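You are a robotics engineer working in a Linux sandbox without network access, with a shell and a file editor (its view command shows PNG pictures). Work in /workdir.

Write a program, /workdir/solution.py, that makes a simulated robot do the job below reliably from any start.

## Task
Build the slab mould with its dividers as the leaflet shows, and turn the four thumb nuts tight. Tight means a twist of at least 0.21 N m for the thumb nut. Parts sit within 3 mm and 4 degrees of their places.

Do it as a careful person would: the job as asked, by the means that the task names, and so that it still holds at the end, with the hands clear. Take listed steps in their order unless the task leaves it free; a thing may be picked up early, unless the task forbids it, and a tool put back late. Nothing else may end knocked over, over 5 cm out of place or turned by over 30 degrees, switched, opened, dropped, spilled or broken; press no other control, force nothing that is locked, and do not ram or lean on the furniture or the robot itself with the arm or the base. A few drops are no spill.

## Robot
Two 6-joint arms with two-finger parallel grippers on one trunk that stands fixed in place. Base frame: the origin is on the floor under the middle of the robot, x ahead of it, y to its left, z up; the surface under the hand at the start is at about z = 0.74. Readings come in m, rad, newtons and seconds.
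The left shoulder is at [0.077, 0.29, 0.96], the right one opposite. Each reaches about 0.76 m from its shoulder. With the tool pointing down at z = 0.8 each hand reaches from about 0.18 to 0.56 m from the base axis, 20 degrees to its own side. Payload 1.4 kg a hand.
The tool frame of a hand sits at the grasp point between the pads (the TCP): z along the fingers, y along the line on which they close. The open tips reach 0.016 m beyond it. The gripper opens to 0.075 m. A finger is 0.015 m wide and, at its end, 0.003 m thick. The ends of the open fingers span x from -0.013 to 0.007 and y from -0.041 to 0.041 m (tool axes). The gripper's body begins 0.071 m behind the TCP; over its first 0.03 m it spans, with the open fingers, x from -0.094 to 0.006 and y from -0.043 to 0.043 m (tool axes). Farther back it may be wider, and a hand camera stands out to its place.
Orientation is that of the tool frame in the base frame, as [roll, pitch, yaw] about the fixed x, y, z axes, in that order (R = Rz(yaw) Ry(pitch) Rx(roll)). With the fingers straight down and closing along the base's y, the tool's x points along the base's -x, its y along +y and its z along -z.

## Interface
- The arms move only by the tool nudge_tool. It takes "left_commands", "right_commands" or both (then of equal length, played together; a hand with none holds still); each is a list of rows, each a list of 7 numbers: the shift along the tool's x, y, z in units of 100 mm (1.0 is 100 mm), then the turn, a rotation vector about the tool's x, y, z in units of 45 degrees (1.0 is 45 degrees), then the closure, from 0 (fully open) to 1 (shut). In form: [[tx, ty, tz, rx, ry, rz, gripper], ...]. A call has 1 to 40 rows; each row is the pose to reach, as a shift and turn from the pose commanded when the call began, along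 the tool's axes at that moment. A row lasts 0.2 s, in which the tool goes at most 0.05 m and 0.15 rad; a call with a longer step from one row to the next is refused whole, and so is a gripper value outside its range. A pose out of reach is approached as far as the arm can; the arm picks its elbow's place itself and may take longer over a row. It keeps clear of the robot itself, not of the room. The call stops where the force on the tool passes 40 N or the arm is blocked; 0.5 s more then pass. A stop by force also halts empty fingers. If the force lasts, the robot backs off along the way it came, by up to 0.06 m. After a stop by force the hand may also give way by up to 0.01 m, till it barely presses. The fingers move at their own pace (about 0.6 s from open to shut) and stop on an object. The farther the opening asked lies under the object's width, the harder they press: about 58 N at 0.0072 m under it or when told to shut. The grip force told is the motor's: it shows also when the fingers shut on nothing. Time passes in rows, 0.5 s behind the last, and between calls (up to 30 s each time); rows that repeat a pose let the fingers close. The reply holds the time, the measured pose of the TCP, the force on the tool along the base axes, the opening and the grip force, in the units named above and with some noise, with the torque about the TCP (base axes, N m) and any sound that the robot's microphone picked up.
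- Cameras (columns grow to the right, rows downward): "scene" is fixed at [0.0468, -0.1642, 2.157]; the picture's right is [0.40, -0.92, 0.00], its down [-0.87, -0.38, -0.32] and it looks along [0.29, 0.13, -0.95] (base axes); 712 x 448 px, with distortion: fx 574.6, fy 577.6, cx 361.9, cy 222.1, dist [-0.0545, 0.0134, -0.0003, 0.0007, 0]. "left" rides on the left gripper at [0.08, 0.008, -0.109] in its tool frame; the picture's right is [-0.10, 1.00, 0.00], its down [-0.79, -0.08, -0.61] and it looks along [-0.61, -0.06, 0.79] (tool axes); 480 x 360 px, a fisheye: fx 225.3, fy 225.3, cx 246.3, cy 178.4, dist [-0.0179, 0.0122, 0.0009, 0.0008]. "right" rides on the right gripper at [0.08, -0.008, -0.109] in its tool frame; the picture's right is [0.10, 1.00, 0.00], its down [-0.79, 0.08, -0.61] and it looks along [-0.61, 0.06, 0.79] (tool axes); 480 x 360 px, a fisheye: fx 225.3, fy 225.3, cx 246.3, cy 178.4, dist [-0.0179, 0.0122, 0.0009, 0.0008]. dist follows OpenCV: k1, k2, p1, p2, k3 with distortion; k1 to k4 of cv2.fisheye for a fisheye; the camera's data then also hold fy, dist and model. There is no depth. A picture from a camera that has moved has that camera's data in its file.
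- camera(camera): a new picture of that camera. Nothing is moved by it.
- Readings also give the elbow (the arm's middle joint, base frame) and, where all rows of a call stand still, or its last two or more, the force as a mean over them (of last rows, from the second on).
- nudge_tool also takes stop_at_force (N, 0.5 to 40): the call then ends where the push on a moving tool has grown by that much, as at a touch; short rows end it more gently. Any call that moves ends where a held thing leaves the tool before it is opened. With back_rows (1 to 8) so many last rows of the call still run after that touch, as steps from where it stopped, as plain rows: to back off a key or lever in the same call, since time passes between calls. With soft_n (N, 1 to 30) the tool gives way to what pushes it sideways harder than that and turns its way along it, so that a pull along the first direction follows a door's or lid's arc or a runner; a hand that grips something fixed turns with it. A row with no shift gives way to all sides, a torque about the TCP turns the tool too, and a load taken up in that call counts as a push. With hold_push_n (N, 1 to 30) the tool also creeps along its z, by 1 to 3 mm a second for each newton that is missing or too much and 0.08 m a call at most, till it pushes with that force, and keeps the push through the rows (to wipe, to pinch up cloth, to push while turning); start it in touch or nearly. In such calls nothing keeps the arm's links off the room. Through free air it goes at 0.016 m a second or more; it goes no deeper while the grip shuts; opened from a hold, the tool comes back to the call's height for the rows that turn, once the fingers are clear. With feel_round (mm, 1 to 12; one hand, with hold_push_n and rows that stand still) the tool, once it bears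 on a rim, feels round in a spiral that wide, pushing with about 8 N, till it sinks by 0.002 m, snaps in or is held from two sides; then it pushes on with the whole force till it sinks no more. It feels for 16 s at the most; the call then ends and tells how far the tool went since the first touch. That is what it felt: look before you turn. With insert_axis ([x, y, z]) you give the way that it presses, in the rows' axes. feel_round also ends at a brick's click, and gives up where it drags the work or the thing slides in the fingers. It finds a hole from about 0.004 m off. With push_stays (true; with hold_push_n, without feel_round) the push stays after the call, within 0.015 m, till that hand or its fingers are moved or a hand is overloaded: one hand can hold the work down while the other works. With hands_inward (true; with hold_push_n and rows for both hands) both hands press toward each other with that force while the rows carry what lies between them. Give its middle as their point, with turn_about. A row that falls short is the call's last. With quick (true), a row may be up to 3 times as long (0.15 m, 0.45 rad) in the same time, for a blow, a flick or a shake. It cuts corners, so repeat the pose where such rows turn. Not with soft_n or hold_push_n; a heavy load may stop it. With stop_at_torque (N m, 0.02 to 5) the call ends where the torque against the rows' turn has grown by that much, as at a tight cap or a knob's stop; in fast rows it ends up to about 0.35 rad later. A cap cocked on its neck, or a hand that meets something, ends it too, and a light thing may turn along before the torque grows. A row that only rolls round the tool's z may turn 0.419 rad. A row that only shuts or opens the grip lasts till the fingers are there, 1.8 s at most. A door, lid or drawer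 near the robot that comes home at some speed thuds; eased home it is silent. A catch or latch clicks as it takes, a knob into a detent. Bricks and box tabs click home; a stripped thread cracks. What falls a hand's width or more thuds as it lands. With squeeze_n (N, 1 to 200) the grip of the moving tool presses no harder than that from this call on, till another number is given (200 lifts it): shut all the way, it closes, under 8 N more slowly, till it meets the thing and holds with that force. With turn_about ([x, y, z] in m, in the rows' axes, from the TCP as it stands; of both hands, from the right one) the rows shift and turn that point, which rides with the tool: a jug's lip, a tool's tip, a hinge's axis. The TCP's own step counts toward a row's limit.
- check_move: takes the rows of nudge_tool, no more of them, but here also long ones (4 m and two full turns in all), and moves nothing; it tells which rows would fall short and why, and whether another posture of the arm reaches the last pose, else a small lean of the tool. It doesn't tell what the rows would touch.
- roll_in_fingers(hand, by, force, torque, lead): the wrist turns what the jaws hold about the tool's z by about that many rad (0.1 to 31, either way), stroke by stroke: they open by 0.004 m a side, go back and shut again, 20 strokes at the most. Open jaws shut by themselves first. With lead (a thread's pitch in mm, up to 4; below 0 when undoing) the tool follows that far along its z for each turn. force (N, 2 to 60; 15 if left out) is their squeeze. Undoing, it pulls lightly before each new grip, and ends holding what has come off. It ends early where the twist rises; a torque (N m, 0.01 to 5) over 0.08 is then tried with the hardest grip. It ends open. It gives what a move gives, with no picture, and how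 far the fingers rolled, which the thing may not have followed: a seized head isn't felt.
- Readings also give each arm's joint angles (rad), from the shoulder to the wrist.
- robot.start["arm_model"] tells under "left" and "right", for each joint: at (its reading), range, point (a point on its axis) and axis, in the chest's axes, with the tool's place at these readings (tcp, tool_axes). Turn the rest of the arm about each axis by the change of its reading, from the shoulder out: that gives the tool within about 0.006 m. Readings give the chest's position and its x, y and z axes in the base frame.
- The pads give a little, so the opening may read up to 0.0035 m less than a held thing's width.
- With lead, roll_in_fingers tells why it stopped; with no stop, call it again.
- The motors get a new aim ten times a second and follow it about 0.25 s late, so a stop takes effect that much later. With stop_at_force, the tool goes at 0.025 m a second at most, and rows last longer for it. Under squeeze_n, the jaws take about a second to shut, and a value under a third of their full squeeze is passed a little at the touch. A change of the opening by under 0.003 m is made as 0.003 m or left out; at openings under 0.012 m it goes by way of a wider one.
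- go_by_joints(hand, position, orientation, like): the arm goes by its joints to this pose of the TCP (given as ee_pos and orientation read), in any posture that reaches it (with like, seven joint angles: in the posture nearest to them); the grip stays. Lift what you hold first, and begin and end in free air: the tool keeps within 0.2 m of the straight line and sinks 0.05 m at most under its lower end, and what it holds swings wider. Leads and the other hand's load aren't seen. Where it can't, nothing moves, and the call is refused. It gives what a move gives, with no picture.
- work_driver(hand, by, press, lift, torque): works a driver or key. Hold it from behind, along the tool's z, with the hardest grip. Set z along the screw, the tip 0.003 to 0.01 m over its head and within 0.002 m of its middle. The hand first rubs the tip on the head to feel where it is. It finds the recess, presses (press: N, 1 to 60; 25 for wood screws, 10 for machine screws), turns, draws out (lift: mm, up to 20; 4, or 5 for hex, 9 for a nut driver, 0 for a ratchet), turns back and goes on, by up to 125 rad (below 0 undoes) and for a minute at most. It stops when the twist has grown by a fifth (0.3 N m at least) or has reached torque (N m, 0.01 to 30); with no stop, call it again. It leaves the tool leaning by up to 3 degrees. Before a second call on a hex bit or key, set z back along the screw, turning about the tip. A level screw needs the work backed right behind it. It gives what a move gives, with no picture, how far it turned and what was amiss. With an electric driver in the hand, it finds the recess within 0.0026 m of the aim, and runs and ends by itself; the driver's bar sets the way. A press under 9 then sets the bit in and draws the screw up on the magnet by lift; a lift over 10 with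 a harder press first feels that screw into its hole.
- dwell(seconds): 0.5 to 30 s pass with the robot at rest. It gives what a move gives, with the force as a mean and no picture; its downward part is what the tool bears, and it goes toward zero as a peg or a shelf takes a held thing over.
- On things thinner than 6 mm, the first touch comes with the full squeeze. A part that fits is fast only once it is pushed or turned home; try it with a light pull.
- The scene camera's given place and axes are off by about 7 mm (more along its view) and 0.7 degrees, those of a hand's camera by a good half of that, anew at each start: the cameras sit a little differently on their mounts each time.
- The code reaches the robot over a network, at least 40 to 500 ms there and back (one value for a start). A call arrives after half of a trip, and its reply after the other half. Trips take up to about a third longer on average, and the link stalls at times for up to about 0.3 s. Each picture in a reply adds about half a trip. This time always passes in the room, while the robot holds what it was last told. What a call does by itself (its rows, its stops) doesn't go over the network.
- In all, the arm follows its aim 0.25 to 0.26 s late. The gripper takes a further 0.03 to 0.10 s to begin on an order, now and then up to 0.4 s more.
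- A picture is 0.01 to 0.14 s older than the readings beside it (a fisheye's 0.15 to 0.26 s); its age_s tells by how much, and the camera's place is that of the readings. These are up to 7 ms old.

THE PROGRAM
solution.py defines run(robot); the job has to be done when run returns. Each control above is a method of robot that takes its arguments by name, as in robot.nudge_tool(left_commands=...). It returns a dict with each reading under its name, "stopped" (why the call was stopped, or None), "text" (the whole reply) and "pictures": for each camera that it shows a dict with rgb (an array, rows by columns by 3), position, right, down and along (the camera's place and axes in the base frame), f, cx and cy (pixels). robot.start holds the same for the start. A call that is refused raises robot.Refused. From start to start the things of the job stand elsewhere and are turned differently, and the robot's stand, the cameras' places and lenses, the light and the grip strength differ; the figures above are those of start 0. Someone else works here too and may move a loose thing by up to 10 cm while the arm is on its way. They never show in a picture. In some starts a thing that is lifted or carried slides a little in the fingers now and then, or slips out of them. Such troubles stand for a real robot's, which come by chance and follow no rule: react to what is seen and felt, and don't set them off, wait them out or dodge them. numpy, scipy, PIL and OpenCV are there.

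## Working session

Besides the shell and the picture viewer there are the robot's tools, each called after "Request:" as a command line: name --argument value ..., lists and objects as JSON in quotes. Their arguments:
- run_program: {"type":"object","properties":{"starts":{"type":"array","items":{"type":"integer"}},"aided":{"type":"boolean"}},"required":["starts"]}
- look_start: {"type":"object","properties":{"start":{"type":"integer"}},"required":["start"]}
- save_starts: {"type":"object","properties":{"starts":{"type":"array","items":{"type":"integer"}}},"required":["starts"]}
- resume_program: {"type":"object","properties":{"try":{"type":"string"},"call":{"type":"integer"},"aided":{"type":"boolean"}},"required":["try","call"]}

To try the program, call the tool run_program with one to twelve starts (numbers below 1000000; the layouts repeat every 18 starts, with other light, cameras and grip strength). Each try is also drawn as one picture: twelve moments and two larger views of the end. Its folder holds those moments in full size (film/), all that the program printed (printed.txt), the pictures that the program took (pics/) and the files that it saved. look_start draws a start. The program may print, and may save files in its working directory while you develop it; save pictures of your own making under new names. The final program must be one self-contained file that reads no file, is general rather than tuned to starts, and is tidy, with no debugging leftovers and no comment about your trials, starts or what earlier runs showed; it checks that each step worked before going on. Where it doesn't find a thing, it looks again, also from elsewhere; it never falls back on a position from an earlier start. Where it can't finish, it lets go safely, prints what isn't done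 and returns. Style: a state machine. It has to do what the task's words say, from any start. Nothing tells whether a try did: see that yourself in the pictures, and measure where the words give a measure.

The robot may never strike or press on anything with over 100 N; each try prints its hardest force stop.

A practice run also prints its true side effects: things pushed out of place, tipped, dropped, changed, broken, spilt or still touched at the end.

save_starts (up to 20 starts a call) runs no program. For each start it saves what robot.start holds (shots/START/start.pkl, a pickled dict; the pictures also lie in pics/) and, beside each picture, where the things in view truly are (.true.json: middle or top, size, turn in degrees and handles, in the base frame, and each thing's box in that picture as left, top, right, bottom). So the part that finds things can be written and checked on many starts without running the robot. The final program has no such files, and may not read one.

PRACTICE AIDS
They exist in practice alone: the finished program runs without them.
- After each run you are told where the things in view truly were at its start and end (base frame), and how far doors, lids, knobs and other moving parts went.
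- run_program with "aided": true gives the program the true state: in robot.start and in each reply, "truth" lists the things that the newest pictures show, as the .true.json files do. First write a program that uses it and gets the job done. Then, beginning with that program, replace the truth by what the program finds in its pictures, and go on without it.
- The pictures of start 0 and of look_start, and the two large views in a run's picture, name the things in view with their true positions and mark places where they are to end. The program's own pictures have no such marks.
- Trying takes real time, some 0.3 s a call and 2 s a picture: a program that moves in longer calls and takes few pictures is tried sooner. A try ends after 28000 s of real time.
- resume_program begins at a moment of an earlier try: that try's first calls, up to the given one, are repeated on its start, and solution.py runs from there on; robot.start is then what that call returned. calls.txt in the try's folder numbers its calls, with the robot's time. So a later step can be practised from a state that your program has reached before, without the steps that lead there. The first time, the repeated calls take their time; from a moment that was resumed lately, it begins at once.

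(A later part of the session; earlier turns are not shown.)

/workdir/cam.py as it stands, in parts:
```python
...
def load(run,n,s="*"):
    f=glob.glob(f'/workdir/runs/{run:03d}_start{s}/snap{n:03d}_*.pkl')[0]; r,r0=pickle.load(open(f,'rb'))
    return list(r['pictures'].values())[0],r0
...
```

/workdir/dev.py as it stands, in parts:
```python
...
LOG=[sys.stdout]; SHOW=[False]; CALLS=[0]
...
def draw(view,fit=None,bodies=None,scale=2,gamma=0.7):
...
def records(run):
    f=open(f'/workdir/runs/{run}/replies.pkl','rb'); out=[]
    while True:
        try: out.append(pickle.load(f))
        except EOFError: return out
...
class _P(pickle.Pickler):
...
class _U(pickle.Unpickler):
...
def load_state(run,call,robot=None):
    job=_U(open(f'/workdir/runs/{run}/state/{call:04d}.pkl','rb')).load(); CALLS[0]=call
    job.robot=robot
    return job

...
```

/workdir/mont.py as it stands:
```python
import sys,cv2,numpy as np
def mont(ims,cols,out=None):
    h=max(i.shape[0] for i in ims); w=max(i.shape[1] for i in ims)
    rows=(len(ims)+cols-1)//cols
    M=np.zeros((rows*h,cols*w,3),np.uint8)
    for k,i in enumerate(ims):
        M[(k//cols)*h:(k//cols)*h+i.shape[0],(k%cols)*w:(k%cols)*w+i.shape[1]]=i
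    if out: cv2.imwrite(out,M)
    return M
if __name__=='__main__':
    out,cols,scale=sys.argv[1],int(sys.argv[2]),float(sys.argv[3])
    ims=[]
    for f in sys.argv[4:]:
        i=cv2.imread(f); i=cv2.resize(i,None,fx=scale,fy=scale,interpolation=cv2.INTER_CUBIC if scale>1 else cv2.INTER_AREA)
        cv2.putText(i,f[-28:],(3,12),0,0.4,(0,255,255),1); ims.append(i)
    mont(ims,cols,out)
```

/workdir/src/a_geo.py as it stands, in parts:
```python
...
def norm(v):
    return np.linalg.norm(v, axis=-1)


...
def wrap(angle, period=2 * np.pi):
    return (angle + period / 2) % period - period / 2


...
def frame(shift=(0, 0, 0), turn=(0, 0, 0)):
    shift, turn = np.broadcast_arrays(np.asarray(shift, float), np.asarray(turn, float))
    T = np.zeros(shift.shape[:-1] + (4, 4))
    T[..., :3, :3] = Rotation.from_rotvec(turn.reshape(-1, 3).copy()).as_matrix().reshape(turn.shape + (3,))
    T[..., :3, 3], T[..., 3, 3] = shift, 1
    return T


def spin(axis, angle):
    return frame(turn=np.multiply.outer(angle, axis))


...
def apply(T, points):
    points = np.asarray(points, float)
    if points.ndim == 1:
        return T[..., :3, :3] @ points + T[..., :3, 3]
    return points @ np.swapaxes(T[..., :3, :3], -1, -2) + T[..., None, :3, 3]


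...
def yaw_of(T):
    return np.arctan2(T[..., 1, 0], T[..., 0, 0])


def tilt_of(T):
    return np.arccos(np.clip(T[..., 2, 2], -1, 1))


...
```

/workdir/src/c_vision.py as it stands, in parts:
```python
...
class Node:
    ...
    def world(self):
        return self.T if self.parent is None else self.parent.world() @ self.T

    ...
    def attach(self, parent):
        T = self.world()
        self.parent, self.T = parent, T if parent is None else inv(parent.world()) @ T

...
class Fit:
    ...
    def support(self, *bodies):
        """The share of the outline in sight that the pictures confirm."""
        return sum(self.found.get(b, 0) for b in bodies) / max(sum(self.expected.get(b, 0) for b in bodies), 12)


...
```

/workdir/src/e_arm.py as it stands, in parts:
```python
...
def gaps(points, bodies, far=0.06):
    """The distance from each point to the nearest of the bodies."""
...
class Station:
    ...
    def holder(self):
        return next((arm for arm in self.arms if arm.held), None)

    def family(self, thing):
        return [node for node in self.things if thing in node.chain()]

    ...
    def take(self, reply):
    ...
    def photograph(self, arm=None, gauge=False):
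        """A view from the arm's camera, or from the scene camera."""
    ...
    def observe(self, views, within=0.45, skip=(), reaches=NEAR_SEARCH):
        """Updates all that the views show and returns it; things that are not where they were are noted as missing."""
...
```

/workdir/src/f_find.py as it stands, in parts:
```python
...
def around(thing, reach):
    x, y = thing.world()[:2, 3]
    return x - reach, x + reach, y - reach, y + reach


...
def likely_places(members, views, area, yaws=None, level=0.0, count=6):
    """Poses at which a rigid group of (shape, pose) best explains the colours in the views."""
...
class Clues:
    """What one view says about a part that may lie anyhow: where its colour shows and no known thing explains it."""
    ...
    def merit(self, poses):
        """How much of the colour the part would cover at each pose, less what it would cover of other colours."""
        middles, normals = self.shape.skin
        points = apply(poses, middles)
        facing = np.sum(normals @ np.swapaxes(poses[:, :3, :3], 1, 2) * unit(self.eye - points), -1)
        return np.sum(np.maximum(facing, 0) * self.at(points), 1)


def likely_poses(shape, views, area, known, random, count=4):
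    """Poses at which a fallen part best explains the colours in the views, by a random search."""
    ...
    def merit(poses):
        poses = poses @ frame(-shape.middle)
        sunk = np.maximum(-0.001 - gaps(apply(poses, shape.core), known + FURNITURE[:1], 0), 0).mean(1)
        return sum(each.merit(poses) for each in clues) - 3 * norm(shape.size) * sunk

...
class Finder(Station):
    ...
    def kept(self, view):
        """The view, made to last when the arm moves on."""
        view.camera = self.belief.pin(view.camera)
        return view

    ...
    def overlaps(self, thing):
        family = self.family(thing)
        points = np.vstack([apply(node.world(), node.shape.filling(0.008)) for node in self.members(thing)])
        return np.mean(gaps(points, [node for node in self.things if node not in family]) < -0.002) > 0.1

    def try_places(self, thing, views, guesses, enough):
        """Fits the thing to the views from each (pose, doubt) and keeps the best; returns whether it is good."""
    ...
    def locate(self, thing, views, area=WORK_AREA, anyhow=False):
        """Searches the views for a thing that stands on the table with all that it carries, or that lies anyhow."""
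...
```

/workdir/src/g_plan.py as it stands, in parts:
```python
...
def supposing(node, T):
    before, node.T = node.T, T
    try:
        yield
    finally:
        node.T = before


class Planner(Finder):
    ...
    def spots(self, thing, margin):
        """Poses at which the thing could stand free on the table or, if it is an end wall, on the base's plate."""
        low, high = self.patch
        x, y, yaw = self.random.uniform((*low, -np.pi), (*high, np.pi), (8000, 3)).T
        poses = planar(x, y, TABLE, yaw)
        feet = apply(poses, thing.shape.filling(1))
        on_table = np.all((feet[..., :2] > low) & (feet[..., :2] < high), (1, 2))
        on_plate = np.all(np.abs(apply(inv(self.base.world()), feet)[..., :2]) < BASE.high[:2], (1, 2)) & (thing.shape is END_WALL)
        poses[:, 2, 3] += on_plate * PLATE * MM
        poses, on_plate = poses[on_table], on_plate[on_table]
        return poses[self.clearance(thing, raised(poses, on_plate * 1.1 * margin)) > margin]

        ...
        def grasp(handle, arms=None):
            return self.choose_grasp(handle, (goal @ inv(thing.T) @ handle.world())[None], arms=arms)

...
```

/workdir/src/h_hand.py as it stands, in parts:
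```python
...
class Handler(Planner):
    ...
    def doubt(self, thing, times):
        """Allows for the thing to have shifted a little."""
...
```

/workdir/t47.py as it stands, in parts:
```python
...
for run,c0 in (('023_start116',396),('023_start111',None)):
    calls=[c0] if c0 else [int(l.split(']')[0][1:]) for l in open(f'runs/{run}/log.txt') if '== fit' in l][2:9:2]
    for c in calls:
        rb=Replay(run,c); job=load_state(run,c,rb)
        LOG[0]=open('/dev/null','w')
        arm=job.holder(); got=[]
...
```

```bash
cd /workdir; export OMP_NUM_THREADS=1 OPENBLAS_NUM_THREADS=1; mkdir -p cases; cat > t48.py <<'E'
# gathers search cases: (job, views, thing, truth)
from dev import *
import dev,re
LOG[0]=open('/dev/null','w')
class One:
    def camera(s,camera): return s.r
for run in sorted(os.listdir('runs')):
    if run<'016' or not os.path.exists(f'runs/{run}/log.txt'): continue
    L=open(f'runs/{run}/log.txt').read().split('\n')
    calls=[int(l[1:l.index(']')]) for l in L if '== find' in l]
    if not calls: continue
    R=records(run); off=0
    if not os.path.exists(f'runs/{run}/state/0000.pkl'): off=int(L[0][1:L[0].index(']')])
    done=[]
    for c in calls:
        try: job=load_state(run,c,One())
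        except Exception as e: print(run,c,'cannot load',e); continue
        if not job.missing: continue
        thing=job.missing[0]
        if thing.parent in job.arms: continue
        if thing.parent is not None: thing.attach(None)
        fam=job.family(thing); views=[]; truth=None
        for i in range(c+1-off,min(c+30-off,len(R))):
            n,kw,r=R[i]
            if n!='camera': job.take(r); continue
            job.robot.r=r
            arm=None if kw['camera']=='scene' else job.arms[kw['camera']=='right']
            v=job.photograph(arm)
            if arm: job.observe([v],skip=fam)
            views.append(job.kept(v))
            if not arm: truth=r.get('truth'); break
        if truth is None or len(views)>4: continue
        key={'end wall':'end wall','base':'base','rack':'zzz'}.get(thing.shape.name,thing.shape.name)
        others=[apply(t.world(),t.shape.middle) for t in job.things if t.shape is thing.shape and t is not thing]
        tt=[t for t in truth if key in t['name'] and all(norm(np.array(t['centre'])-o)>0.012 for o in others)]
        sig=(thing.shape.name,[tuple(np.round(t['centre'],2)) for t in tt])
        if done.count(sig)>=2: continue
        done.append(sig)
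        job.robot=None; job.reply=None
        with open(f'cases/{run}_{c}.pkl','wb') as f: dev._P(f).dump((job,views,thing,tt))
        print(run,c,thing.shape.name,len(views),thing.T[:3,3].round(3),[(t['centre'],t['yaw'],t['tilt']) for t in tt],flush=True)
E
time python3 t48.py 2>&1 | cut -c1-220
```

```text
016_start0 13 rack 3 [ 0.497 -0.281  0.74 ] []
016_start0 60 end wall 3 [0.522 0.191 0.74 ] [([0.55, 0.245, 0.762], 170.0, 0)]
016_start0 432 clamp bar 3 [ 0.565 -0.011  0.74 ] [([0.558, -0.009, 0.746], -102.0, 0)]
016_start0 477 clamp bar 3 [ 0.591 -0.     0.74 ] [([0.587, 0.005, 0.746], -109.0, 0)]
016_start15 126 rack 3 [ 0.53  -0.398  0.74 ] []
016_start15 673 clamp bar 3 [ 0.63  -0.108  0.74 ] [([0.632, -0.112, 0.746], -105.0, 0)]
016_start15 750 clamp bar 3 [ 0.668 -0.079  0.74 ] [([0.654, -0.09, 0.746], -120.0, 0)]
016_start2 17 thumb nut 3 [0.323 0.057 0.74 ] []
016_start2 277 long divider 4 [ 0.644 -0.317  0.746] [([0.635, -0.327, 0.768], -122.0, 0)]
016_start2 286 long divider 4 [ 0.643 -0.318  0.746] [([0.635, -0.327, 0.768], -122.0, 0)]
017_start14 433 clamp bar 3 [ 0.588 -0.05   0.74 ] [([0.589, -0.043, 0.746], -107.0, 0)]
017_start14 475 clamp bar 3 [ 0.624 -0.042  0.74 ] [([0.622, -0.045, 0.746], -113.0, 0)]
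017_start16 106 end wall 3 [0.638 0.15  0.74 ] [([0.589, 0.147, 0.762], -108.0, 0)]
017_start2 397 clamp bar 3 [0.596 0.082 0.74 ] [([0.586, 0.078, 0.746], 107.0, 0)]
017_start2 440 clamp bar 3 [ 0.629 -0.014  0.74 ] [([0.617, -0.014, 0.746], -69.0, 0)]
017_start2 745 side wall 4 [ 0.345 -0.004  0.756] [([0.342, -0.009, 0.778], -91.0, 0)]
017_start5 444 clamp bar 3 [0.639 0.05  0.74 ] [([0.626, 0.06, 0.746], -68.0, 0)]
017_start5 486 clamp bar 3 [0.669 0.081 0.74 ] [([0.661, 0.085, 0.746], -62.0, 0)]
017_start5 668 thumb nut 4 [ 0.369 -0.035  0.819] [([0.37, -0.035, 0.825], 102.0, 0)]
017_start5 691 thumb nut 3 [ 0.367 -0.035  0.819] [([0.37, -0.035, 0.825], 102.0, 0)]
018_start16 19 thumb nut 3 [ 0.357 -0.268  0.74 ] [([0.419, -0.303, 0.748], 12.0, 0)]
018_start16 43 thumb nut 3 [ 0.392 -0.324  0.74 ] [([0.376, -0.326, 0.748], 41.0, 0)]
018_start16 518 clamp bar 3 [ 0.599 -0.11   0.74 ] [([0.593, -0.113, 0.746], -107.0, 0)]
018_start16 562 clamp bar 3 [ 0.628 -0.09   0.74 ] [([0.62, -0.092, 0.746], -114.0, 0)]
018_start16 576 clamp bar 3 [ 0.596 -0.082  0.737] [([0.596, -0.08, 0.746], -126.0, 0)]
018_start16 600 clamp bar 3 [ 0.327 -0.156  0.74 ] [([0.329, -0.153, 0.807], -88.0, 0)]
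018_start16 624 thumb nut 3 [ 0.4   -0.372  0.74 ] [([0.403, -0.37, 0.748], -56.0, 0)]
018_start17 109 end wall 3 [0.527 0.166 0.74 ] [([0.644, 0.212, 0.751], -94.0, 90)]
018_start17 119 end wall 3 [0.622 0.211 0.752] [([0.644, 0.212, 0.751], -94.0, 90)]
018_start22 28 thumb nut 3 [0.361 0.029 0.74 ] [([0.386, 0.001, 0.748], 33.0, 180)]
018_start26 31 thumb nut 3 [ 0.401 -0.126  0.74 ] [([0.413, -0.247, 0.748], -173.0, 0), ([0.382, -0.33, 0.748], -67.0, 0)]
018_start26 137 end wall 3 [0.575 0.148 0.74 ] [([0.59, 0.129, 0.762], -70.0, 0), ([0.792, 0.201, 0.762], 17.0, 0)]
018_start26 171 rack 3 [ 0.53  -0.384  0.74 ] []
018_start26 238 side wall 3 [ 0.465 -0.398  0.74 ] [([0.453, -0.41, 0.768], -81.0, 0), ([0.498, -0.402, 0.768], -82.0, 0)]
018_start26 381 long divider 3 [ 0.597 -0.372  0.74 ] [([0.422, -0.081, 0.778], -89.0, 0), ([0.572, -0.386, 0.76], -81.0, 90)]
018_start26 481 short divider 3 [0.438 0.018 0.74 ] [([0.444, -0.022, 0.779], 1.0, 0), ([0.444, 0.004, 0.8], 1.0, 0), ([0.434, 0.126, 0.768], 1.0, 0), ([0.435, 0.086, 0.768], 1.0, 0)]
018_start26 603 clamp bar 3 [ 0.639 -0.084  0.74 ] [([0.627, -0.105, 0.746], -118.0, 0), ([0.728, -0.1, 0.746], -90.0, 0)]
018_start26 645 clamp bar 3 [ 0.669 -0.062  0.74 ] [([0.521, -0.079, 0.807], -88.0, 0), ([0.657, -0.088, 0.746], -118.0, 0)]
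018_start26 672 clamp bar 3 [ 0.374 -0.075  0.74 ] [([0.521, -0.079, 0.807], -88.0, 0), ([0.373, -0.083, 0.807], -89.0, 0)]
019_start22 28 thumb nut 3 [0.361 0.029 0.74 ] [([0.386, 0.001, 0.748], 33.0, 180)]
019_start22 38 thumb nut 3 [0.386 0.001 0.756] [([0.386, 0.001, 0.748], 33.0, 180)]
020_start22 28 thumb nut 3 [0.361 0.029 0.74 ] [([0.386, 0.001, 0.748], 33.0, 180)]
021_start22 28 thumb nut 3 [0.361 0.029 0.74 ] [([0.386, 0.001, 0.748], 33.0, 180)]
021_start22 115 rack 3 [ 0.469 -0.354  0.74 ] []
023_start109 340 end wall 3 [ 0.386 -0.125  0.74 ] [([0.391, -0.118, 0.778], 107.0, 0)]
023_start109 429 end wall 3 [ 0.357 -0.122  0.778] [([0.394, -0.117, 0.778], 109.0, 0)]
023_start111 437 clamp bar 3 [ 0.596 -0.109  0.74 ] [([0.59, -0.116, 0.746], -113.0, 0)]
023_start111 478 clamp bar 3 [ 0.623 -0.076  0.74 ] [([0.606, -0.086, 0.746], -122.0, 0)]
023_start112 404 clamp bar 3 [ 0.645 -0.351  0.74 ] [([0.638, -0.347, 0.746], -51.0, 0)]
023_start112 448 clamp bar 3 [ 0.702 -0.055  0.74 ] [([0.696, -0.05, 0.746], -77.0, 0)]
023_start112 458 clamp bar 3 [ 0.698 -0.051  0.74 ] [([0.696, -0.05, 0.746], -77.0, 0)]
023_start116 26 thumb nut 3 [ 0.387 -0.231  0.74 ] [([0.382, -0.33, 0.748], -67.0, 0)]
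023_start116 39 thumb nut 3 [ 0.39  -0.063  0.74 ] [([0.413, -0.247, 0.748], -173.0, 0), ([0.37, -0.144, 0.748], -67.0, 0), ([0.382, -0.33, 0.748], -67.0, 0)]
023_start116 182 end wall 3 [ 0.506 -0.1    0.74 ] [([0.447, 0.026, 0.778], 1.0, 0), ([0.498, -0.105, 0.778], -103.0, 0)]
023_start116 210 end wall 3 [ 0.485 -0.089  0.763] [([0.447, 0.026, 0.778], 1.0, 0), ([0.498, -0.105, 0.778], -103.0, 0)]
023_start116 325 end wall 3 [ 0.522 -0.095  0.762] [([0.447, 0.026, 0.778], 2.0, 0), ([0.559, -0.12, 0.776], -127.0, 13)]
023_start116 745 clamp bar 3 [ 0.64  -0.084  0.74 ] [([0.624, -0.108, 0.746], -117.0, 0), ([0.728, -0.1, 0.746], -90.0, 0)]
023_start116 786 clamp bar 3 [ 0.671 -0.062  0.74 ] [([0.525, -0.081, 0.807], -88.0, 0), ([0.656, -0.091, 0.746], -120.0, 0)]
023_start116 1079 short divider 4 [ 0.456 -0.13   0.757] [([0.451, -0.023, 0.778], 2.0, 0), ([0.452, -0.063, 0.778], 2.0, 0), ([0.454, -0.103, 0.778], 2.0, 0), ([0.455, -0.143, 0.778], 2.0, 0)]
023_start116 1098 long divider 3 [ 0.428 -0.073  0.757] [([0.416, -0.108, 0.858], -87.0, 13), ([0.464, -0.106, 0.855], 93.0, 13)]
023_start116 1118 long divider 3 [ 0.428 -0.073  0.757] [([0.312, -0.303, 0.955], -92.0, 17), ([0.359, -0.306, 0.946], 88.0, 17)]
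023_start116 1139 long divider 3 [ 0.428 -0.073  0.757] [([0.322, -0.31, 0.957], -98.0, 18), ([0.369, -0.317, 0.948], 82.0, 18)]
023_start116 1160 long divider 3 [ 0.428 -0.073  0.757] [([0.283, -0.316, 0.955], -96.0, 18), ([0.33, -0.322, 0.949], 84.0, 18)]
023_start116 1181 long divider 3 [ 0.428 -0.073  0.757] [([0.333, -0.281, 0.939], -99.0, 22), ([0.378, -0.291, 0.927], 81.0, 22)]
023_start116 1202 long divider 3 [ 0.428 -0.073  0.757] [([0.308, -0.316, 0.954], -82.0, 11), ([0.355, -0.308, 0.946], 98.0, 11)]
023_start116 1223 long divider 3 [ 0.428 -0.073  0.757] [([0.307, -0.302, 0.949], -95.0, 10), ([0.354, -0.305, 0.943], 85.0, 10)]
023_start116 1244 long divider 3 [ 0.428 -0.073  0.757] [([0.338, -0.284, 0.932], -101.0, 18), ([0.384, -0.294, 0.922], 79.0, 18)]
023_start116 1264 long divider 3 [ 0.428 -0.073  0.757] [([0.313, -0.301, 0.946], -96.0, 16), ([0.359, -0.305, 0.937], 84.0, 16)]
023_start116 1285 long divider 3 [ 0.428 -0.073  0.757] [([0.307, -0.306, 0.96], -102.0, 18), ([0.354, -0.316, 0.952], 78.0, 18)]
023_start116 1306 long divider 3 [ 0.428 -0.073  0.757] [([0.325, -0.32, 0.969], -102.0, 13), ([0.371, -0.329, 0.962], 78.0, 13)]
023_start116 1327 long divider 3 [ 0.428 -0.073  0.757] [([0.308, -0.308, 0.959], -86.0, 10), ([0.356, -0.303, 0.953], 94.0, 10)]
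real	1m1.188s
user	0m57.656s
sys	0m2.395s
```

```bash
cd /workdir; export OMP_NUM_THREADS=1 OPENBLAS_NUM_THREADS=1; rm cases/023_start116_1[1-3]??.pkl cases/023_start116_1098.pkl cases/019* cases/020* cases/016_start2_17.pkl; cat > t49.py <<'E'
# tests locate on the gathered cases
from dev import *
import dev,io
def case(f): return dev._U(open(f,'rb')).load()
def error(thing,tt):
    T=thing.world(); c=apply(T,thing.shape.middle)
    if not tt: return ''
    t=min(tt,key=lambda t:norm(np.array(t['centre'])-c))
    e=(c-t['centre'])/MM; per=360 if thing.shape is END_WALL else 180
    dy=0 if thing.shape is NUT else wrap(yaw_of(T)/DEG-t['yaw'],per); dt=tilt_of(T)/DEG-t['tilt']
    return f"{'BAD' if norm(e)>7 or abs(wrap(dy,180))>5 or abs(dt)>8 else 'ok '} err {e.round()} yaw {dy:.0f} tilt {dt:.0f} (true z {t['centre'][2]} tilt {t['tilt']})"
if __name__=='__main__':
  for f in sys.argv[1:]:
    job,views,thing,tt=case(f); LOG[0]=io.StringIO(); t0=time.time()
    ok=job.locate(thing,views,around(thing,0.27),thing.shape in SEATS)
    fit=job.belief.fit([(v,n) for v in views for n in job.family(thing)],job.things,reaches=(3,2.5))
    if os.environ.get('V'): print(LOG[0].getvalue())
    print(f[6:-4],thing.shape.name,ok,f'{time.time()-t0:.0f}s sup {fit.support(*job.family(thing)):.2f}/{sum(fit.expected.values())}',error(thing,tt) if ok else '',thing.parent and thing.parent.shape.name or '',flush=True)
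    if os.environ.get('V'): cv2.imwrite('v/a.png',mont([draw(v,fit,scale=1.5) for v in views],2))
E
cat > cases.sh <<'E'
export OMP_NUM_THREADS=1 OPENBLAS_NUM_THREADS=1
ls cases/*${1:-}*.pkl | awk 'NR%2' | xargs python3 t49.py > v/c0.txt 2>&1 &
ls cases/*${1:-}*.pkl | awk 'NR%2==0' | xargs python3 t49.py > v/c1.txt 2>&1; wait; sort v/c0.txt v/c1.txt
E
time sh cases.sh
```

```text
016_start0_13 rack True 1s sup 0.81/1509  
016_start0_432 clamp bar True 1s sup 0.97/543 ok  err [ 1. -6.  0.] yaw -1 tilt 0 (true z 0.746 tilt 0) 
016_start0_477 clamp bar True 1s sup 0.98/423 ok  err [ 1. -7.  0.] yaw -1 tilt 0 (true z 0.746 tilt 0) 
016_start0_60 end wall True 3s sup 0.98/367 ok  err [ 1. -5.  1.] yaw 180 tilt 0 (true z 0.762 tilt 0) 
016_start15_126 rack True 1s sup 0.80/1546  
016_start15_673 clamp bar True 1s sup 0.91/537 ok  err [-2.  4.  0.] yaw -0 tilt 0 (true z 0.746 tilt 0) 
016_start15_750 clamp bar True 1s sup 0.99/514 ok  err [-1.  5.  0.] yaw 0 tilt 0 (true z 0.746 tilt 0) 
016_start2_277 long divider True 2s sup 0.93/483 BAD err [ 9.  9. -0.] yaw 1 tilt 1 (true z 0.768 tilt 0) 
016_start2_286 long divider True 2s sup 0.95/511 BAD err [8. 9. 0.] yaw 1 tilt 1 (true z 0.768 tilt 0) 
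017_start14_433 clamp bar True 1s sup 1.00/550 BAD err [-6. -4.  0.] yaw -1 tilt 0 (true z 0.746 tilt 0) 
017_start14_475 clamp bar True 1s sup 0.96/552 ok  err [-6. -3.  0.] yaw -0 tilt 0 (true z 0.746 tilt 0) 
017_start16_106 end wall True 3s sup 0.97/411 ok  err [-3. -2.  1.] yaw -180 tilt 0 (true z 0.762 tilt 0) 
017_start2_397 clamp bar True 1s sup 0.98/526 BAD err [2. 8. 0.] yaw 1 tilt 0 (true z 0.746 tilt 0) 
017_start2_440 clamp bar True 2s sup 1.00/515 BAD err [2. 8. 0.] yaw 1 tilt 0 (true z 0.746 tilt 0) 
017_start2_745 side wall True 2s sup 0.60/237 ok  err [3. 5. 1.] yaw 1 tilt 1 (true z 0.778 tilt 0) 
017_start5_444 clamp bar True 1s sup 1.00/552 ok  err [-1. -2.  0.] yaw -0 tilt 0 (true z 0.746 tilt 0) 
017_start5_486 clamp bar True 1s sup 0.98/523 ok  err [-1. -2.  0.] yaw -0 tilt 0 (true z 0.746 tilt 0) 
017_start5_668 thumb nut True 1s sup 0.88/115 ok  err [-1. -0. -0.] yaw 0 tilt 0 (true z 0.825 tilt 0) 
017_start5_691 thumb nut True 1s sup 0.92/74 ok  err [-2. -0. -1.] yaw 0 tilt 0 (true z 0.825 tilt 0) 
018_start16_19 thumb nut True 1s sup 1.00/89 ok  err [-3. -1.  0.] yaw 0 tilt 0 (true z 0.748 tilt 0) 
018_start16_43 thumb nut True 1s sup 0.93/90 ok  err [-4. -0.  0.] yaw 0 tilt 0 (true z 0.748 tilt 0) 
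018_start16_518 clamp bar True 1s sup 1.00/539 ok  err [-3. -1.  0.] yaw 0 tilt 0 (true z 0.746 tilt 0) 
018_start16_562 clamp bar True 1s sup 0.91/531 ok  err [-1. -3.  0.] yaw 0 tilt 0 (true z 0.746 tilt 0) 
018_start16_576 clamp bar True 1s sup 0.99/501 ok  err [-1. -2.  0.] yaw -1 tilt 0 (true z 0.746 tilt 0) 
018_start16_600 clamp bar True 2s sup 0.94/499 ok  err [-2. -2. -0.] yaw -0 tilt 1 (true z 0.807 tilt 0) 
018_start16_624 thumb nut True 1s sup 0.94/98 ok  err [-4. -2.  0.] yaw 0 tilt 0 (true z 0.748 tilt 0) 
018_start17_109 end wall True 3s sup 0.87/315 ok  err [ 1. -3.  1.] yaw -0 tilt 0 (true z 0.751 tilt 90) 
018_start17_119 end wall True 3s sup 0.89/361 ok  err [-0. -2.  1.] yaw -0 tilt -0 (true z 0.751 tilt 90) 
018_start22_28 thumb nut True 1s sup 0.96/74 ok  err [-0. -0.  0.] yaw 0 tilt 0 (true z 0.748 tilt 180) 
018_start26_137 end wall True 3s sup 0.96/437 BAD err [-8. 19.  1.] yaw -178 tilt 0 (true z 0.762 tilt 0) 
018_start26_171 rack True 1s sup 0.80/1533  
018_start26_238 side wall True 2s sup 0.96/236 BAD err [11. 14.  1.] yaw 2 tilt 0 (true z 0.768 tilt 0) 
018_start26_31 thumb nut True 1s sup 0.91/88 BAD err [-27. 233.   0.] yaw 0 tilt 0 (true z 0.748 tilt 0) 
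018_start26_381 long divider True 1s sup 0.92/420 BAD err [11. 18. -0.] yaw 2 tilt 0 (true z 0.76 tilt 90) 
018_start26_481 short divider True 3s sup 0.96/339 BAD err [-5. 13. -1.] yaw 3 tilt 0 (true z 0.8 tilt 0) 
018_start26_603 clamp bar True 1s sup 0.91/552 BAD err [-1. 20.  0.] yaw 2 tilt 0 (true z 0.746 tilt 0) 
018_start26_645 clamp bar True 1s sup 0.97/538 BAD err [ 2. 25.  0.] yaw 2 tilt 0 (true z 0.746 tilt 0) 
018_start26_672 clamp bar True 1s sup 0.98/510 BAD err [-1. 11. -0.] yaw 3 tilt 1 (true z 0.807 tilt 0) 
021_start22_115 rack True 1s sup 0.83/1854  
021_start22_28 thumb nut True 1s sup 0.96/74 ok  err [ 0. -0.  0.] yaw 0 tilt 0 (true z 0.748 tilt 180) 
023_start109_340 end wall True 4s sup 0.54/397 BAD err [ 1.  5. -7.] yaw 1 tilt 76 (true z 0.778 tilt 0) 
023_start109_429 end wall True 4s sup 0.57/378 BAD err [-15.  -1.   9.] yaw 0 tilt 83 (true z 0.778 tilt 0) 
023_start111_437 clamp bar True 1s sup 1.00/552 ok  err [3. 6. 0.] yaw 0 tilt 0 (true z 0.746 tilt 0) 
023_start111_478 clamp bar True 1s sup 1.00/522 BAD err [4. 7. 0.] yaw 1 tilt 0 (true z 0.746 tilt 0) 
023_start112_404 clamp bar True 1s sup 0.96/537 ok  err [-2. -1.  0.] yaw -1 tilt 0 (true z 0.746 tilt 0) 
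023_start112_448 clamp bar True 1s sup 0.99/517 ok  err [ 2. -1.  0.] yaw -0 tilt 0 (true z 0.746 tilt 0) 
023_start112_458 clamp bar True 1s sup 0.98/524 ok  err [ 1. -2.  0.] yaw -0 tilt 0 (true z 0.746 tilt 0) 
023_start116_1079 short divider True 3s sup 0.91/232 BAD err [ 9. 14.  1.] yaw 2 tilt 1 (true z 0.778 tilt 0) 
023_start116_182 end wall True 4s sup 0.45/344 BAD err [ 9. 12. -2.] yaw -178 tilt 63 (true z 0.778 tilt 0) 
023_start116_210 end wall False 4s sup 0.42/354  
023_start116_26 thumb nut True 1s sup 1.00/83 BAD err [ 16. 147.   0.] yaw 0 tilt 0 (true z 0.748 tilt 0) 
023_start116_325 end wall True 3s sup 0.98/447 BAD err [-0. 17.  0.] yaw -178 tilt -0 (true z 0.776 tilt 13) 
023_start116_39 thumb nut True 1s sup 1.00/83 BAD err [ 1. 10.  0.] yaw 0 tilt 0 (true z 0.748 tilt 0) 
023_start116_745 clamp bar True 1s sup 0.99/532 BAD err [ 2. 19.  0.] yaw 2 tilt 0 (true z 0.746 tilt 0) 
023_start116_786 clamp bar True 1s sup 0.98/532 BAD err [ 2. 21.  0.] yaw 2 tilt 0 (true z 0.746 tilt 0) 
real	0m52.283s
user	1m36.145s
sys	0m2.051s
```

```bash
cd /workdir; export OMP_NUM_THREADS=1 OPENBLAS_NUM_THREADS=1; V=1 python3 t49.py cases/023_start109_340.pkl; python3 - <<'E'
from t49 import *
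ims=[]
for f in ('cases/023_start109_340.pkl','cases/023_start116_182.pkl'):
    job,views,thing,tt=case(f); known=[t for t in job.things if t is not thing]
    for v in views[:2]:
        c=Clues(v,thing.shape,known)
        ims+=[draw(v,scale=1),cv2.resize(cv2.applyColorMap(np.clip((c.votes+0.8)*127,0,255).astype('u1'),cv2.COLORMAP_JET),None,fx=2,fy=2)]
cv2.imwrite('v/a.png',mont(ims,4))
E
```

```text
[0]   candidate end wall [ 0.39  -0.117] 108 0.56
[0]   candidate end wall [ 0.382 -0.093] 108 0.51
[0]   candidate end wall [0.412 0.029] 0 0.51
[0]   locate end wall [ 0.41  -0.106  0.78 ] [-0.   0.9 -0.4] 0.54 242
[0]   locate end wall [ 0.37  -0.12   0.764] [-0.  -0.9  0.4] 0.45 155

023_start109_340 end wall True 4s sup 0.54/397 BAD err [ 1.  5. -7.] yaw 1 tilt 76 (true z 0.778 tilt 0) 
```

View /workdir/v/a.png

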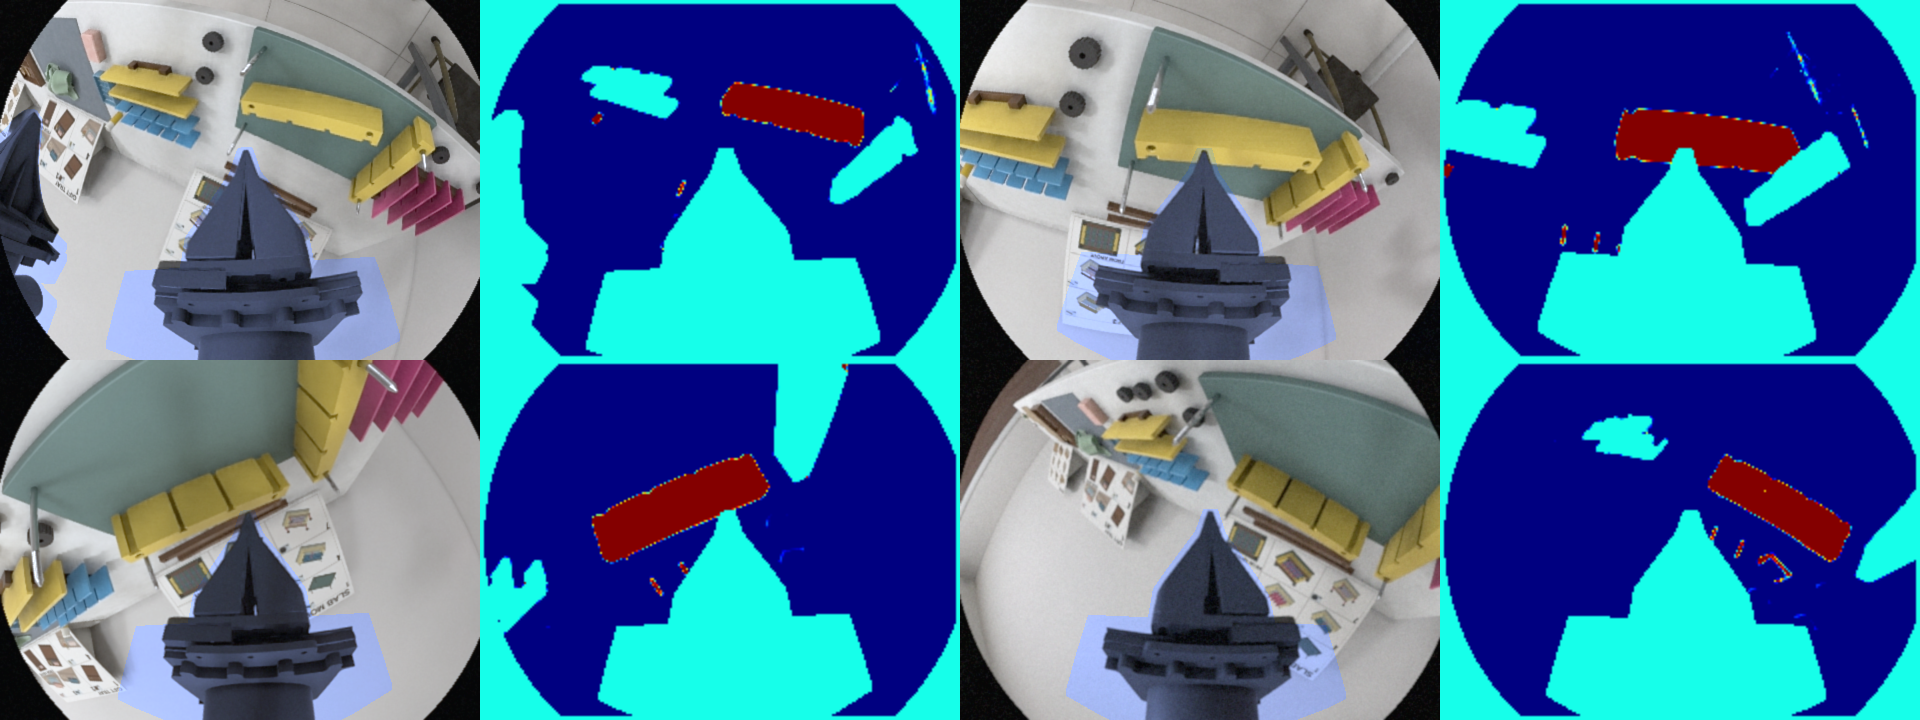

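```bash
cd /workdir; export OMP_NUM_THREADS=1 OPENBLAS_NUM_THREADS=1; python3 - <<'E'
from t49 import *
for f in ('cases/023_start109_340.pkl','cases/023_start116_182.pkl'):
    job,views,thing,tt=case(f); known=[t for t in job.things if t is not thing]; shape=thing.shape
    clues=[Clues(v,shape,known) for v in views]
    P=likely_poses(shape,views,around(thing,0.27),known,job.random)
    pl=likely_places([(shape,frame())],views,around(thing,0.27),level=0.016,count=2)
    for T in P+pl:
        thing.T=T
        print(apply(T,shape.middle).round(3),T[2,:3].round(2),[round(float(c.merit(T[None])[0])*1e4,1) for c in clues],round(float(np.maximum(-0.001 - gaps(apply(T, shape.core), known + FURNITURE[:1], 0), 0).mean()*3*norm(shape.size))*1e4,1),job.overlaps(thing))
    for yaw in (0,np.pi):
        job.try_places(thing,views,[(pl[0]@spin(Z,yaw),UNKNOWN_PLACE)],1); T=thing.T
        print(apply(T,shape.middle).round(3),T[2,:3].round(2),[round(float(c.merit(T[None])[0])*1e4,1) for c in clues])
E
```

```text
[0]   candidate end wall [0.408 0.023] 0 0.73
[0]   candidate end wall [ 0.382 -0.115] 108 0.71
[ 0.387 -0.115  0.774] [ 0.    0.2  -0.98] [97.7, 91.0, 71.8] 0.0 True
[ 0.392 -0.113  0.765] [ 0.02 -0.45  0.89] [99.6, 92.4, 58.6] 0.0 True
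[ 0.39  -0.113  0.772] [-0.03  0.94 -0.35] [97.9, 92.2, 59.8] 0.0 False
[0.408 0.023 0.778] [0. 0. 1.] [-0.3, -0.9, -0.1] 0.0 True
[ 0.382 -0.115  0.778] [0. 0. 1.] [91.3, 83.8, 57.6] 0.0 False
[ 0.382 -0.115  0.778] [0. 0. 1.] [91.3, 83.8, 57.6]
[ 0.382 -0.115  0.778] [0. 0. 1.] [91.3, 83.8, 57.6]
[0]   candidate end wall [0.444 0.04 ] 4 0.82
[0]   candidate end wall [0.468 0.042] 4 0.69
[ 0.501 -0.091  0.775] [ 0.   -0.13 -0.99] [97.9, 99.8, 73.0] 0.0 True
[ 0.505 -0.091  0.775] [ 0.    0.81 -0.58] [98.6, 100.6, 62.4] 0.0 False
[0.444 0.04  0.778] [0. 0. 1.] [-0.0, -0.1, -0.0] 0.0 True
[0.468 0.042 0.778] [0. 0. 1.] [-3.9, -2.8, -5.4] 0.0 True
[0.468 0.042 0.778] [0. 0. 1.] [-3.9, -2.8, -5.4]
[0.468 0.042 0.778] [0. 0. 1.] [-3.9, -2.8, -5.4]
```

```bash
cd /workdir; export OMP_NUM_THREADS=1 OPENBLAS_NUM_THREADS=1; cat > t50.py <<'E'
# end wall facing: evidence in the close views
from dev import *
LOG[0]=open('/dev/null','w')
class One:
    def camera(s,camera): return s.r
def evidence(job,part,views):
    out=[]
    for yaw in (0,np.pi):
        with supposing(part,part.T@spin(Z,yaw)):
            fit=job.belief.fit([(v,part) for v in views],job.things,reaches=(4,3,2.5))
            out.append((fit.details[part],sum(len(m.points) for m in fit.marks),round(fit.support(part),2)))
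    return out
for run in sorted(os.listdir('runs')):
    if run<'016' or not os.path.exists(f'runs/{run}/state/0000.pkl'): continue
    L=open(f'runs/{run}/log.txt').read().split('\n'); R=None; n=0
    for l in L:
        if '== pick' not in l and '== fit' not in l: continue
        c=int(l[1:l.index(']')]); job=load_state(run,c,One())
        part=job.grasp.thing if '== pick' in l else job.holder() and job.holder().held
        if job.state not in ('pick','fit') or part is None or part.shape is not END_WALL: continue
        n+=1
        if n>7: break
        R=R or records(run); s=''; k=0; views=[]
        for i in range(c+1,min(c+14,len(R))):
            name,kw,r=R[i]
            if name!='camera': job.take(r); views=[]; continue
            if kw['camera']=='scene': break
            job.robot.r=r; views=[job.photograph(job.arms[kw['camera']=='right'])]
            job.doubt(part,1); job.observe(views)
            a,b=evidence(job,part,views); s+=f' {a[0]}/{a[1]} vs {b[0]}/{b[1]} [{(a[0]-b[0])/max(a[0],1):.2f} {a[0]/max(a[1],1)-b[0]/max(b[1],1):.2f}] |'
            k+=1
            if k==2: break
        print(run,c,job.state,s,flush=True)
E
time python3 t50.py
```

```text
016_start0 55 pick  0/175 vs 0/175 [0.00 0.00] | 8/210 vs 7/295 [0.12 0.01] |
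016_start0 67 pick  166/174 vs 136/174 [0.18 0.17] | 163/183 vs 138/182 [0.15 0.13] |
016_start0 75 fit  82/96 vs 64/102 [0.22 0.23] | 148/200 vs 126/282 [0.15 0.29] |
016_start0 94 pick  166/179 vs 138/178 [0.17 0.15] | 162/175 vs 144/187 [0.11 0.16] |
016_start0 110 pick  158/178 vs 124/166 [0.22 0.14] | 159/177 vs 121/157 [0.24 0.13] |
016_start0 119 fit  72/102 vs 47/91 [0.35 0.19] | 206/222 vs 120/156 [0.42 0.16] |
016_start15 102 pick  190/224 vs 132/189 [0.31 0.15] | 179/220 vs 121/187 [0.32 0.17] |
016_start15 110 fit  96/115 vs 76/108 [0.21 0.13] | 228/281 vs 127/197 [0.44 0.17] |
016_start15 133 pick  219/279 vs 136/218 [0.38 0.16] | 247/307 vs 166/235 [0.33 0.10] |
016_start15 150 pick  182/186 vs 132/186 [0.27 0.27] | 183/186 vs 132/186 [0.28 0.27] |
016_start15 163 fit  104/121 vs 74/126 [0.29 0.27] | 230/283 vs 140/196 [0.39 0.10] |
016_start2 76 pick  194/197 vs 142/197 [0.27 0.26] | 182/182 vs 144/174 [0.21 0.17] |
016_start2 84 fit  108/125 vs 84/120 [0.22 0.16] | 236/281 vs 140/194 [0.41 0.12] |
016_start2 105 pick  148/161 vs 117/149 [0.21 0.13] | 153/169 vs 127/157 [0.17 0.10] |
016_start2 123 pick  175/180 vs 140/180 [0.20 0.19] | 173/178 vs 135/166 [0.22 0.16] |
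016_start2 134 fit  108/127 vs 86/131 [0.20 0.19] | 244/294 vs 150/207 [0.39 0.11] |
016_start5 102 pick  151/162 vs 128/172 [0.15 0.19] | 200/220 vs 138/182 [0.31 0.15] |
016_start5 112 fit  63/83 vs 59/90 [0.06 0.10] | 144/196 vs 131/286 [0.09 0.28] |
016_start5 131 pick  229/289 vs 123/226 [0.46 0.25] | 237/290 vs 120/210 [0.49 0.25] |
016_start5 150 pick  195/200 vs 191/225 [0.02 0.13] | 179/195 vs 146/184 [0.18 0.12] |
016_start5 158 fit  112/131 vs 87/122 [0.22 0.14] | 240/262 vs 158/181 [0.34 0.04] |
017_start14 83 pick  182/193 vs 141/193 [0.23 0.21] | 180/189 vs 145/177 [0.19 0.13] |
017_start14 91 fit  102/121 vs 81/110 [0.21 0.11] | 240/276 vs 138/191 [0.42 0.15] |
017_start14 110 pick  235/317 vs 142/234 [0.40 0.13] | 262/329 vs 155/245 [0.41 0.16] |
017_start14 129 pick  184/191 vs 147/181 [0.20 0.15] | 180/183 vs 145/173 [0.19 0.15] |
017_start14 138 fit  109/125 vs 82/122 [0.25 0.20] | 197/254 vs 124/193 [0.37 0.13] |
017_start16 75 pick  189/208 vs 142/209 [0.25 0.23] | 177/196 vs 139/196 [0.21 0.19] |
017_start16 83 fit  110/129 vs 74/120 [0.33 0.24] | 230/257 vs 134/175 [0.42 0.13] |
017_start16 102 pick  0/267 vs 0/191 [0.00 0.00] | 0/282 vs 0/215 [0.00 0.00] |
017_start16 113 pick  155/169 vs 143/169 [0.08 0.07] | 132/144 vs 120/144 [0.09 0.08] |
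017_start16 122 fit  28/29 vs 28/29 [0.00 0.00] | 193/236 vs 117/170 [0.39 0.13] |
017_start2 65 pick  193/198 vs 147/198 [0.24 0.23] | 189/191 vs 153/183 [0.19 0.15] |
017_start2 73 fit  113/127 vs 83/121 [0.27 0.20] | 239/265 vs 139/184 [0.42 0.15] |
017_start2 91 pick  159/171 vs 128/159 [0.19 0.12] | 173/181 vs 141/169 [0.18 0.12] |
017_start2 108 pick  183/189 vs 136/189 [0.26 0.25] | 182/190 vs 134/190 [0.26 0.25] |
017_start2 117 fit  96/109 vs 69/119 [0.28 0.30] | 213/258 vs 131/174 [0.38 0.07] |
017_start5 95 pick  154/165 vs 122/178 [0.21 0.25] | 139/153 vs 120/189 [0.14 0.27] |
017_start5 104 fit  89/117 vs 49/92 [0.45 0.23] | 180/220 vs 119/154 [0.34 0.05] |
017_start5 123 pick  228/275 vs 126/220 [0.45 0.26] | 243/295 vs 125/214 [0.49 0.24] |
017_start5 141 pick  160/177 vs 143/188 [0.11 0.14] | 165/175 vs 148/187 [0.10 0.15] |
017_start5 150 fit  96/115 vs 73/123 [0.24 0.24] | 141/187 vs 129/267 [0.09 0.27] |
018_start16 97 pick  164/168 vs 112/167 [0.32 0.31] | 155/162 vs 114/151 [0.26 0.20] |
018_start16 105 fit  95/113 vs 68/103 [0.28 0.18] | 236/279 vs 138/193 [0.42 0.13] |
018_start16 122 pick  237/258 vs 163/214 [0.31 0.16] | 217/254 vs 155/209 [0.29 0.11] |
018_start16 138 pick  175/186 vs 143/176 [0.18 0.13] | 177/185 vs 142/175 [0.20 0.15] |
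018_start16 148 fit  94/104 vs 63/93 [0.33 0.23] | 209/250 vs 131/178 [0.37 0.10] |
018_start17 92 pick  180/190 vs 134/190 [0.26 0.24] | 179/193 vs 137/193 [0.23 0.22] |
018_start17 100 fit  2/120 vs 3/117 [-0.50 -0.01] |
018_start26 121 pick  166/169 vs 128/169 [0.23 0.22] | 175/184 vs 142/184 [0.19 0.18] |
018_start26 144 pick  168/171 vs 131/170 [0.22 0.21] | 180/185 vs 146/185 [0.19 0.18] |
018_start26 154 fit  101/115 vs 76/107 [0.25 0.17] | 253/280 vs 145/191 [0.43 0.14] |
018_start26 178 pick  143/161 vs 139/162 [0.03 0.03] | 115/131 vs 107/131 [0.07 0.06] |
018_start26 197 pick  182/190 vs 135/190 [0.26 0.25] | 167/174 vs 130/165 [0.22 0.17] |
018_start26 206 fit  76/94 vs 55/95 [0.28 0.23] | 227/267 vs 123/177 [0.46 0.16] |
023_start109 103 pick  179/180 vs 152/180 [0.15 0.15] | 177/182 vs 150/182 [0.15 0.15] |
023_start109 119 pick  165/169 vs 131/169 [0.21 0.20] | 173/175 vs 138/175 [0.20 0.20] |
023_start109 129 fit  99/123 vs 75/117 [0.24 0.16] | 166/189 vs 144/271 [0.13 0.35] |
023_start109 147 pick  141/168 vs 154/168 [-0.09 -0.08] | 126/147 vs 131/139 [-0.04 -0.09] |
023_start109 164 pick  134/188 vs 183/188 [-0.37 -0.26] | 139/189 vs 185/189 [-0.33 -0.24] |
023_start109 174 fit  46/111 vs 91/121 [-0.98 -0.34] | 128/253 vs 140/177 [-0.09 -0.29] |
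023_start109 221 pick  132/197 vs 161/184 [-0.22 -0.20] | 125/199 vs 165/198 [-0.32 -0.21] |
023_start111 66 pick  209/231 vs 139/195 [0.33 0.19] | 185/219 vs 125/182 [0.32 0.16] |
023_start111 74 fit  110/120 vs 80/119 [0.27 0.24] | 233/276 vs 139/190 [0.40 0.11] |
023_start111 93 pick  210/241 vs 170/305 [0.19 0.31] | 223/237 vs 182/299 [0.18 0.33] |
023_start111 111 pick  180/190 vs 140/190 [0.22 0.21] | 179/189 vs 135/189 [0.25 0.23] |
023_start111 120 fit  86/98 vs 60/108 [0.30 0.32] | 244/260 vs 144/178 [0.41 0.13] |
023_start112 79 pick  160/169 vs 127/182 [0.21 0.25] | 163/172 vs 134/184 [0.18 0.22] |
023_start112 87 fit  104/123 vs 76/129 [0.27 0.26] | 225/261 vs 147/188 [0.35 0.08] |
023_start112 104 pick  152/168 vs 142/168 [0.07 0.06] | 131/141 vs 122/142 [0.07 0.07] |
023_start112 112 fit  27/29 vs 27/29 [0.00 0.00] | 146/178 vs 128/256 [0.12 0.32] |
023_start116 140 pick  172/175 vs 137/175 [0.20 0.20] | 180/186 vs 144/186 [0.20 0.19] |
023_start116 148 fit  97/114 vs 74/118 [0.24 0.22] | 234/291 vs 139/206 [0.41 0.13] |
023_start116 167 pick  144/160 vs 138/161 [0.04 0.04] | 111/124 vs 107/126 [0.04 0.05] |
023_start116 202 pick  63/137 vs 66/136 [-0.05 -0.03] | 40/163 vs 51/163 [-0.28 -0.07] |
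023_start116 217 pick  61/156 vs 59/240 [0.03 0.15] | 62/156 vs 62/240 [0.00 0.14] |
023_start116 230 pick  13/169 vs 23/255 [-0.77 -0.01] | 79/157 vs 87/254 [-0.10 0.16] |
023_start116 243 pick  12/169 vs 22/253 [-0.83 -0.02] | 5/169 vs 9/253 [-0.80 -0.01] |
real	0m33.341s
user	0m29.032s
sys	0m1.638s
```

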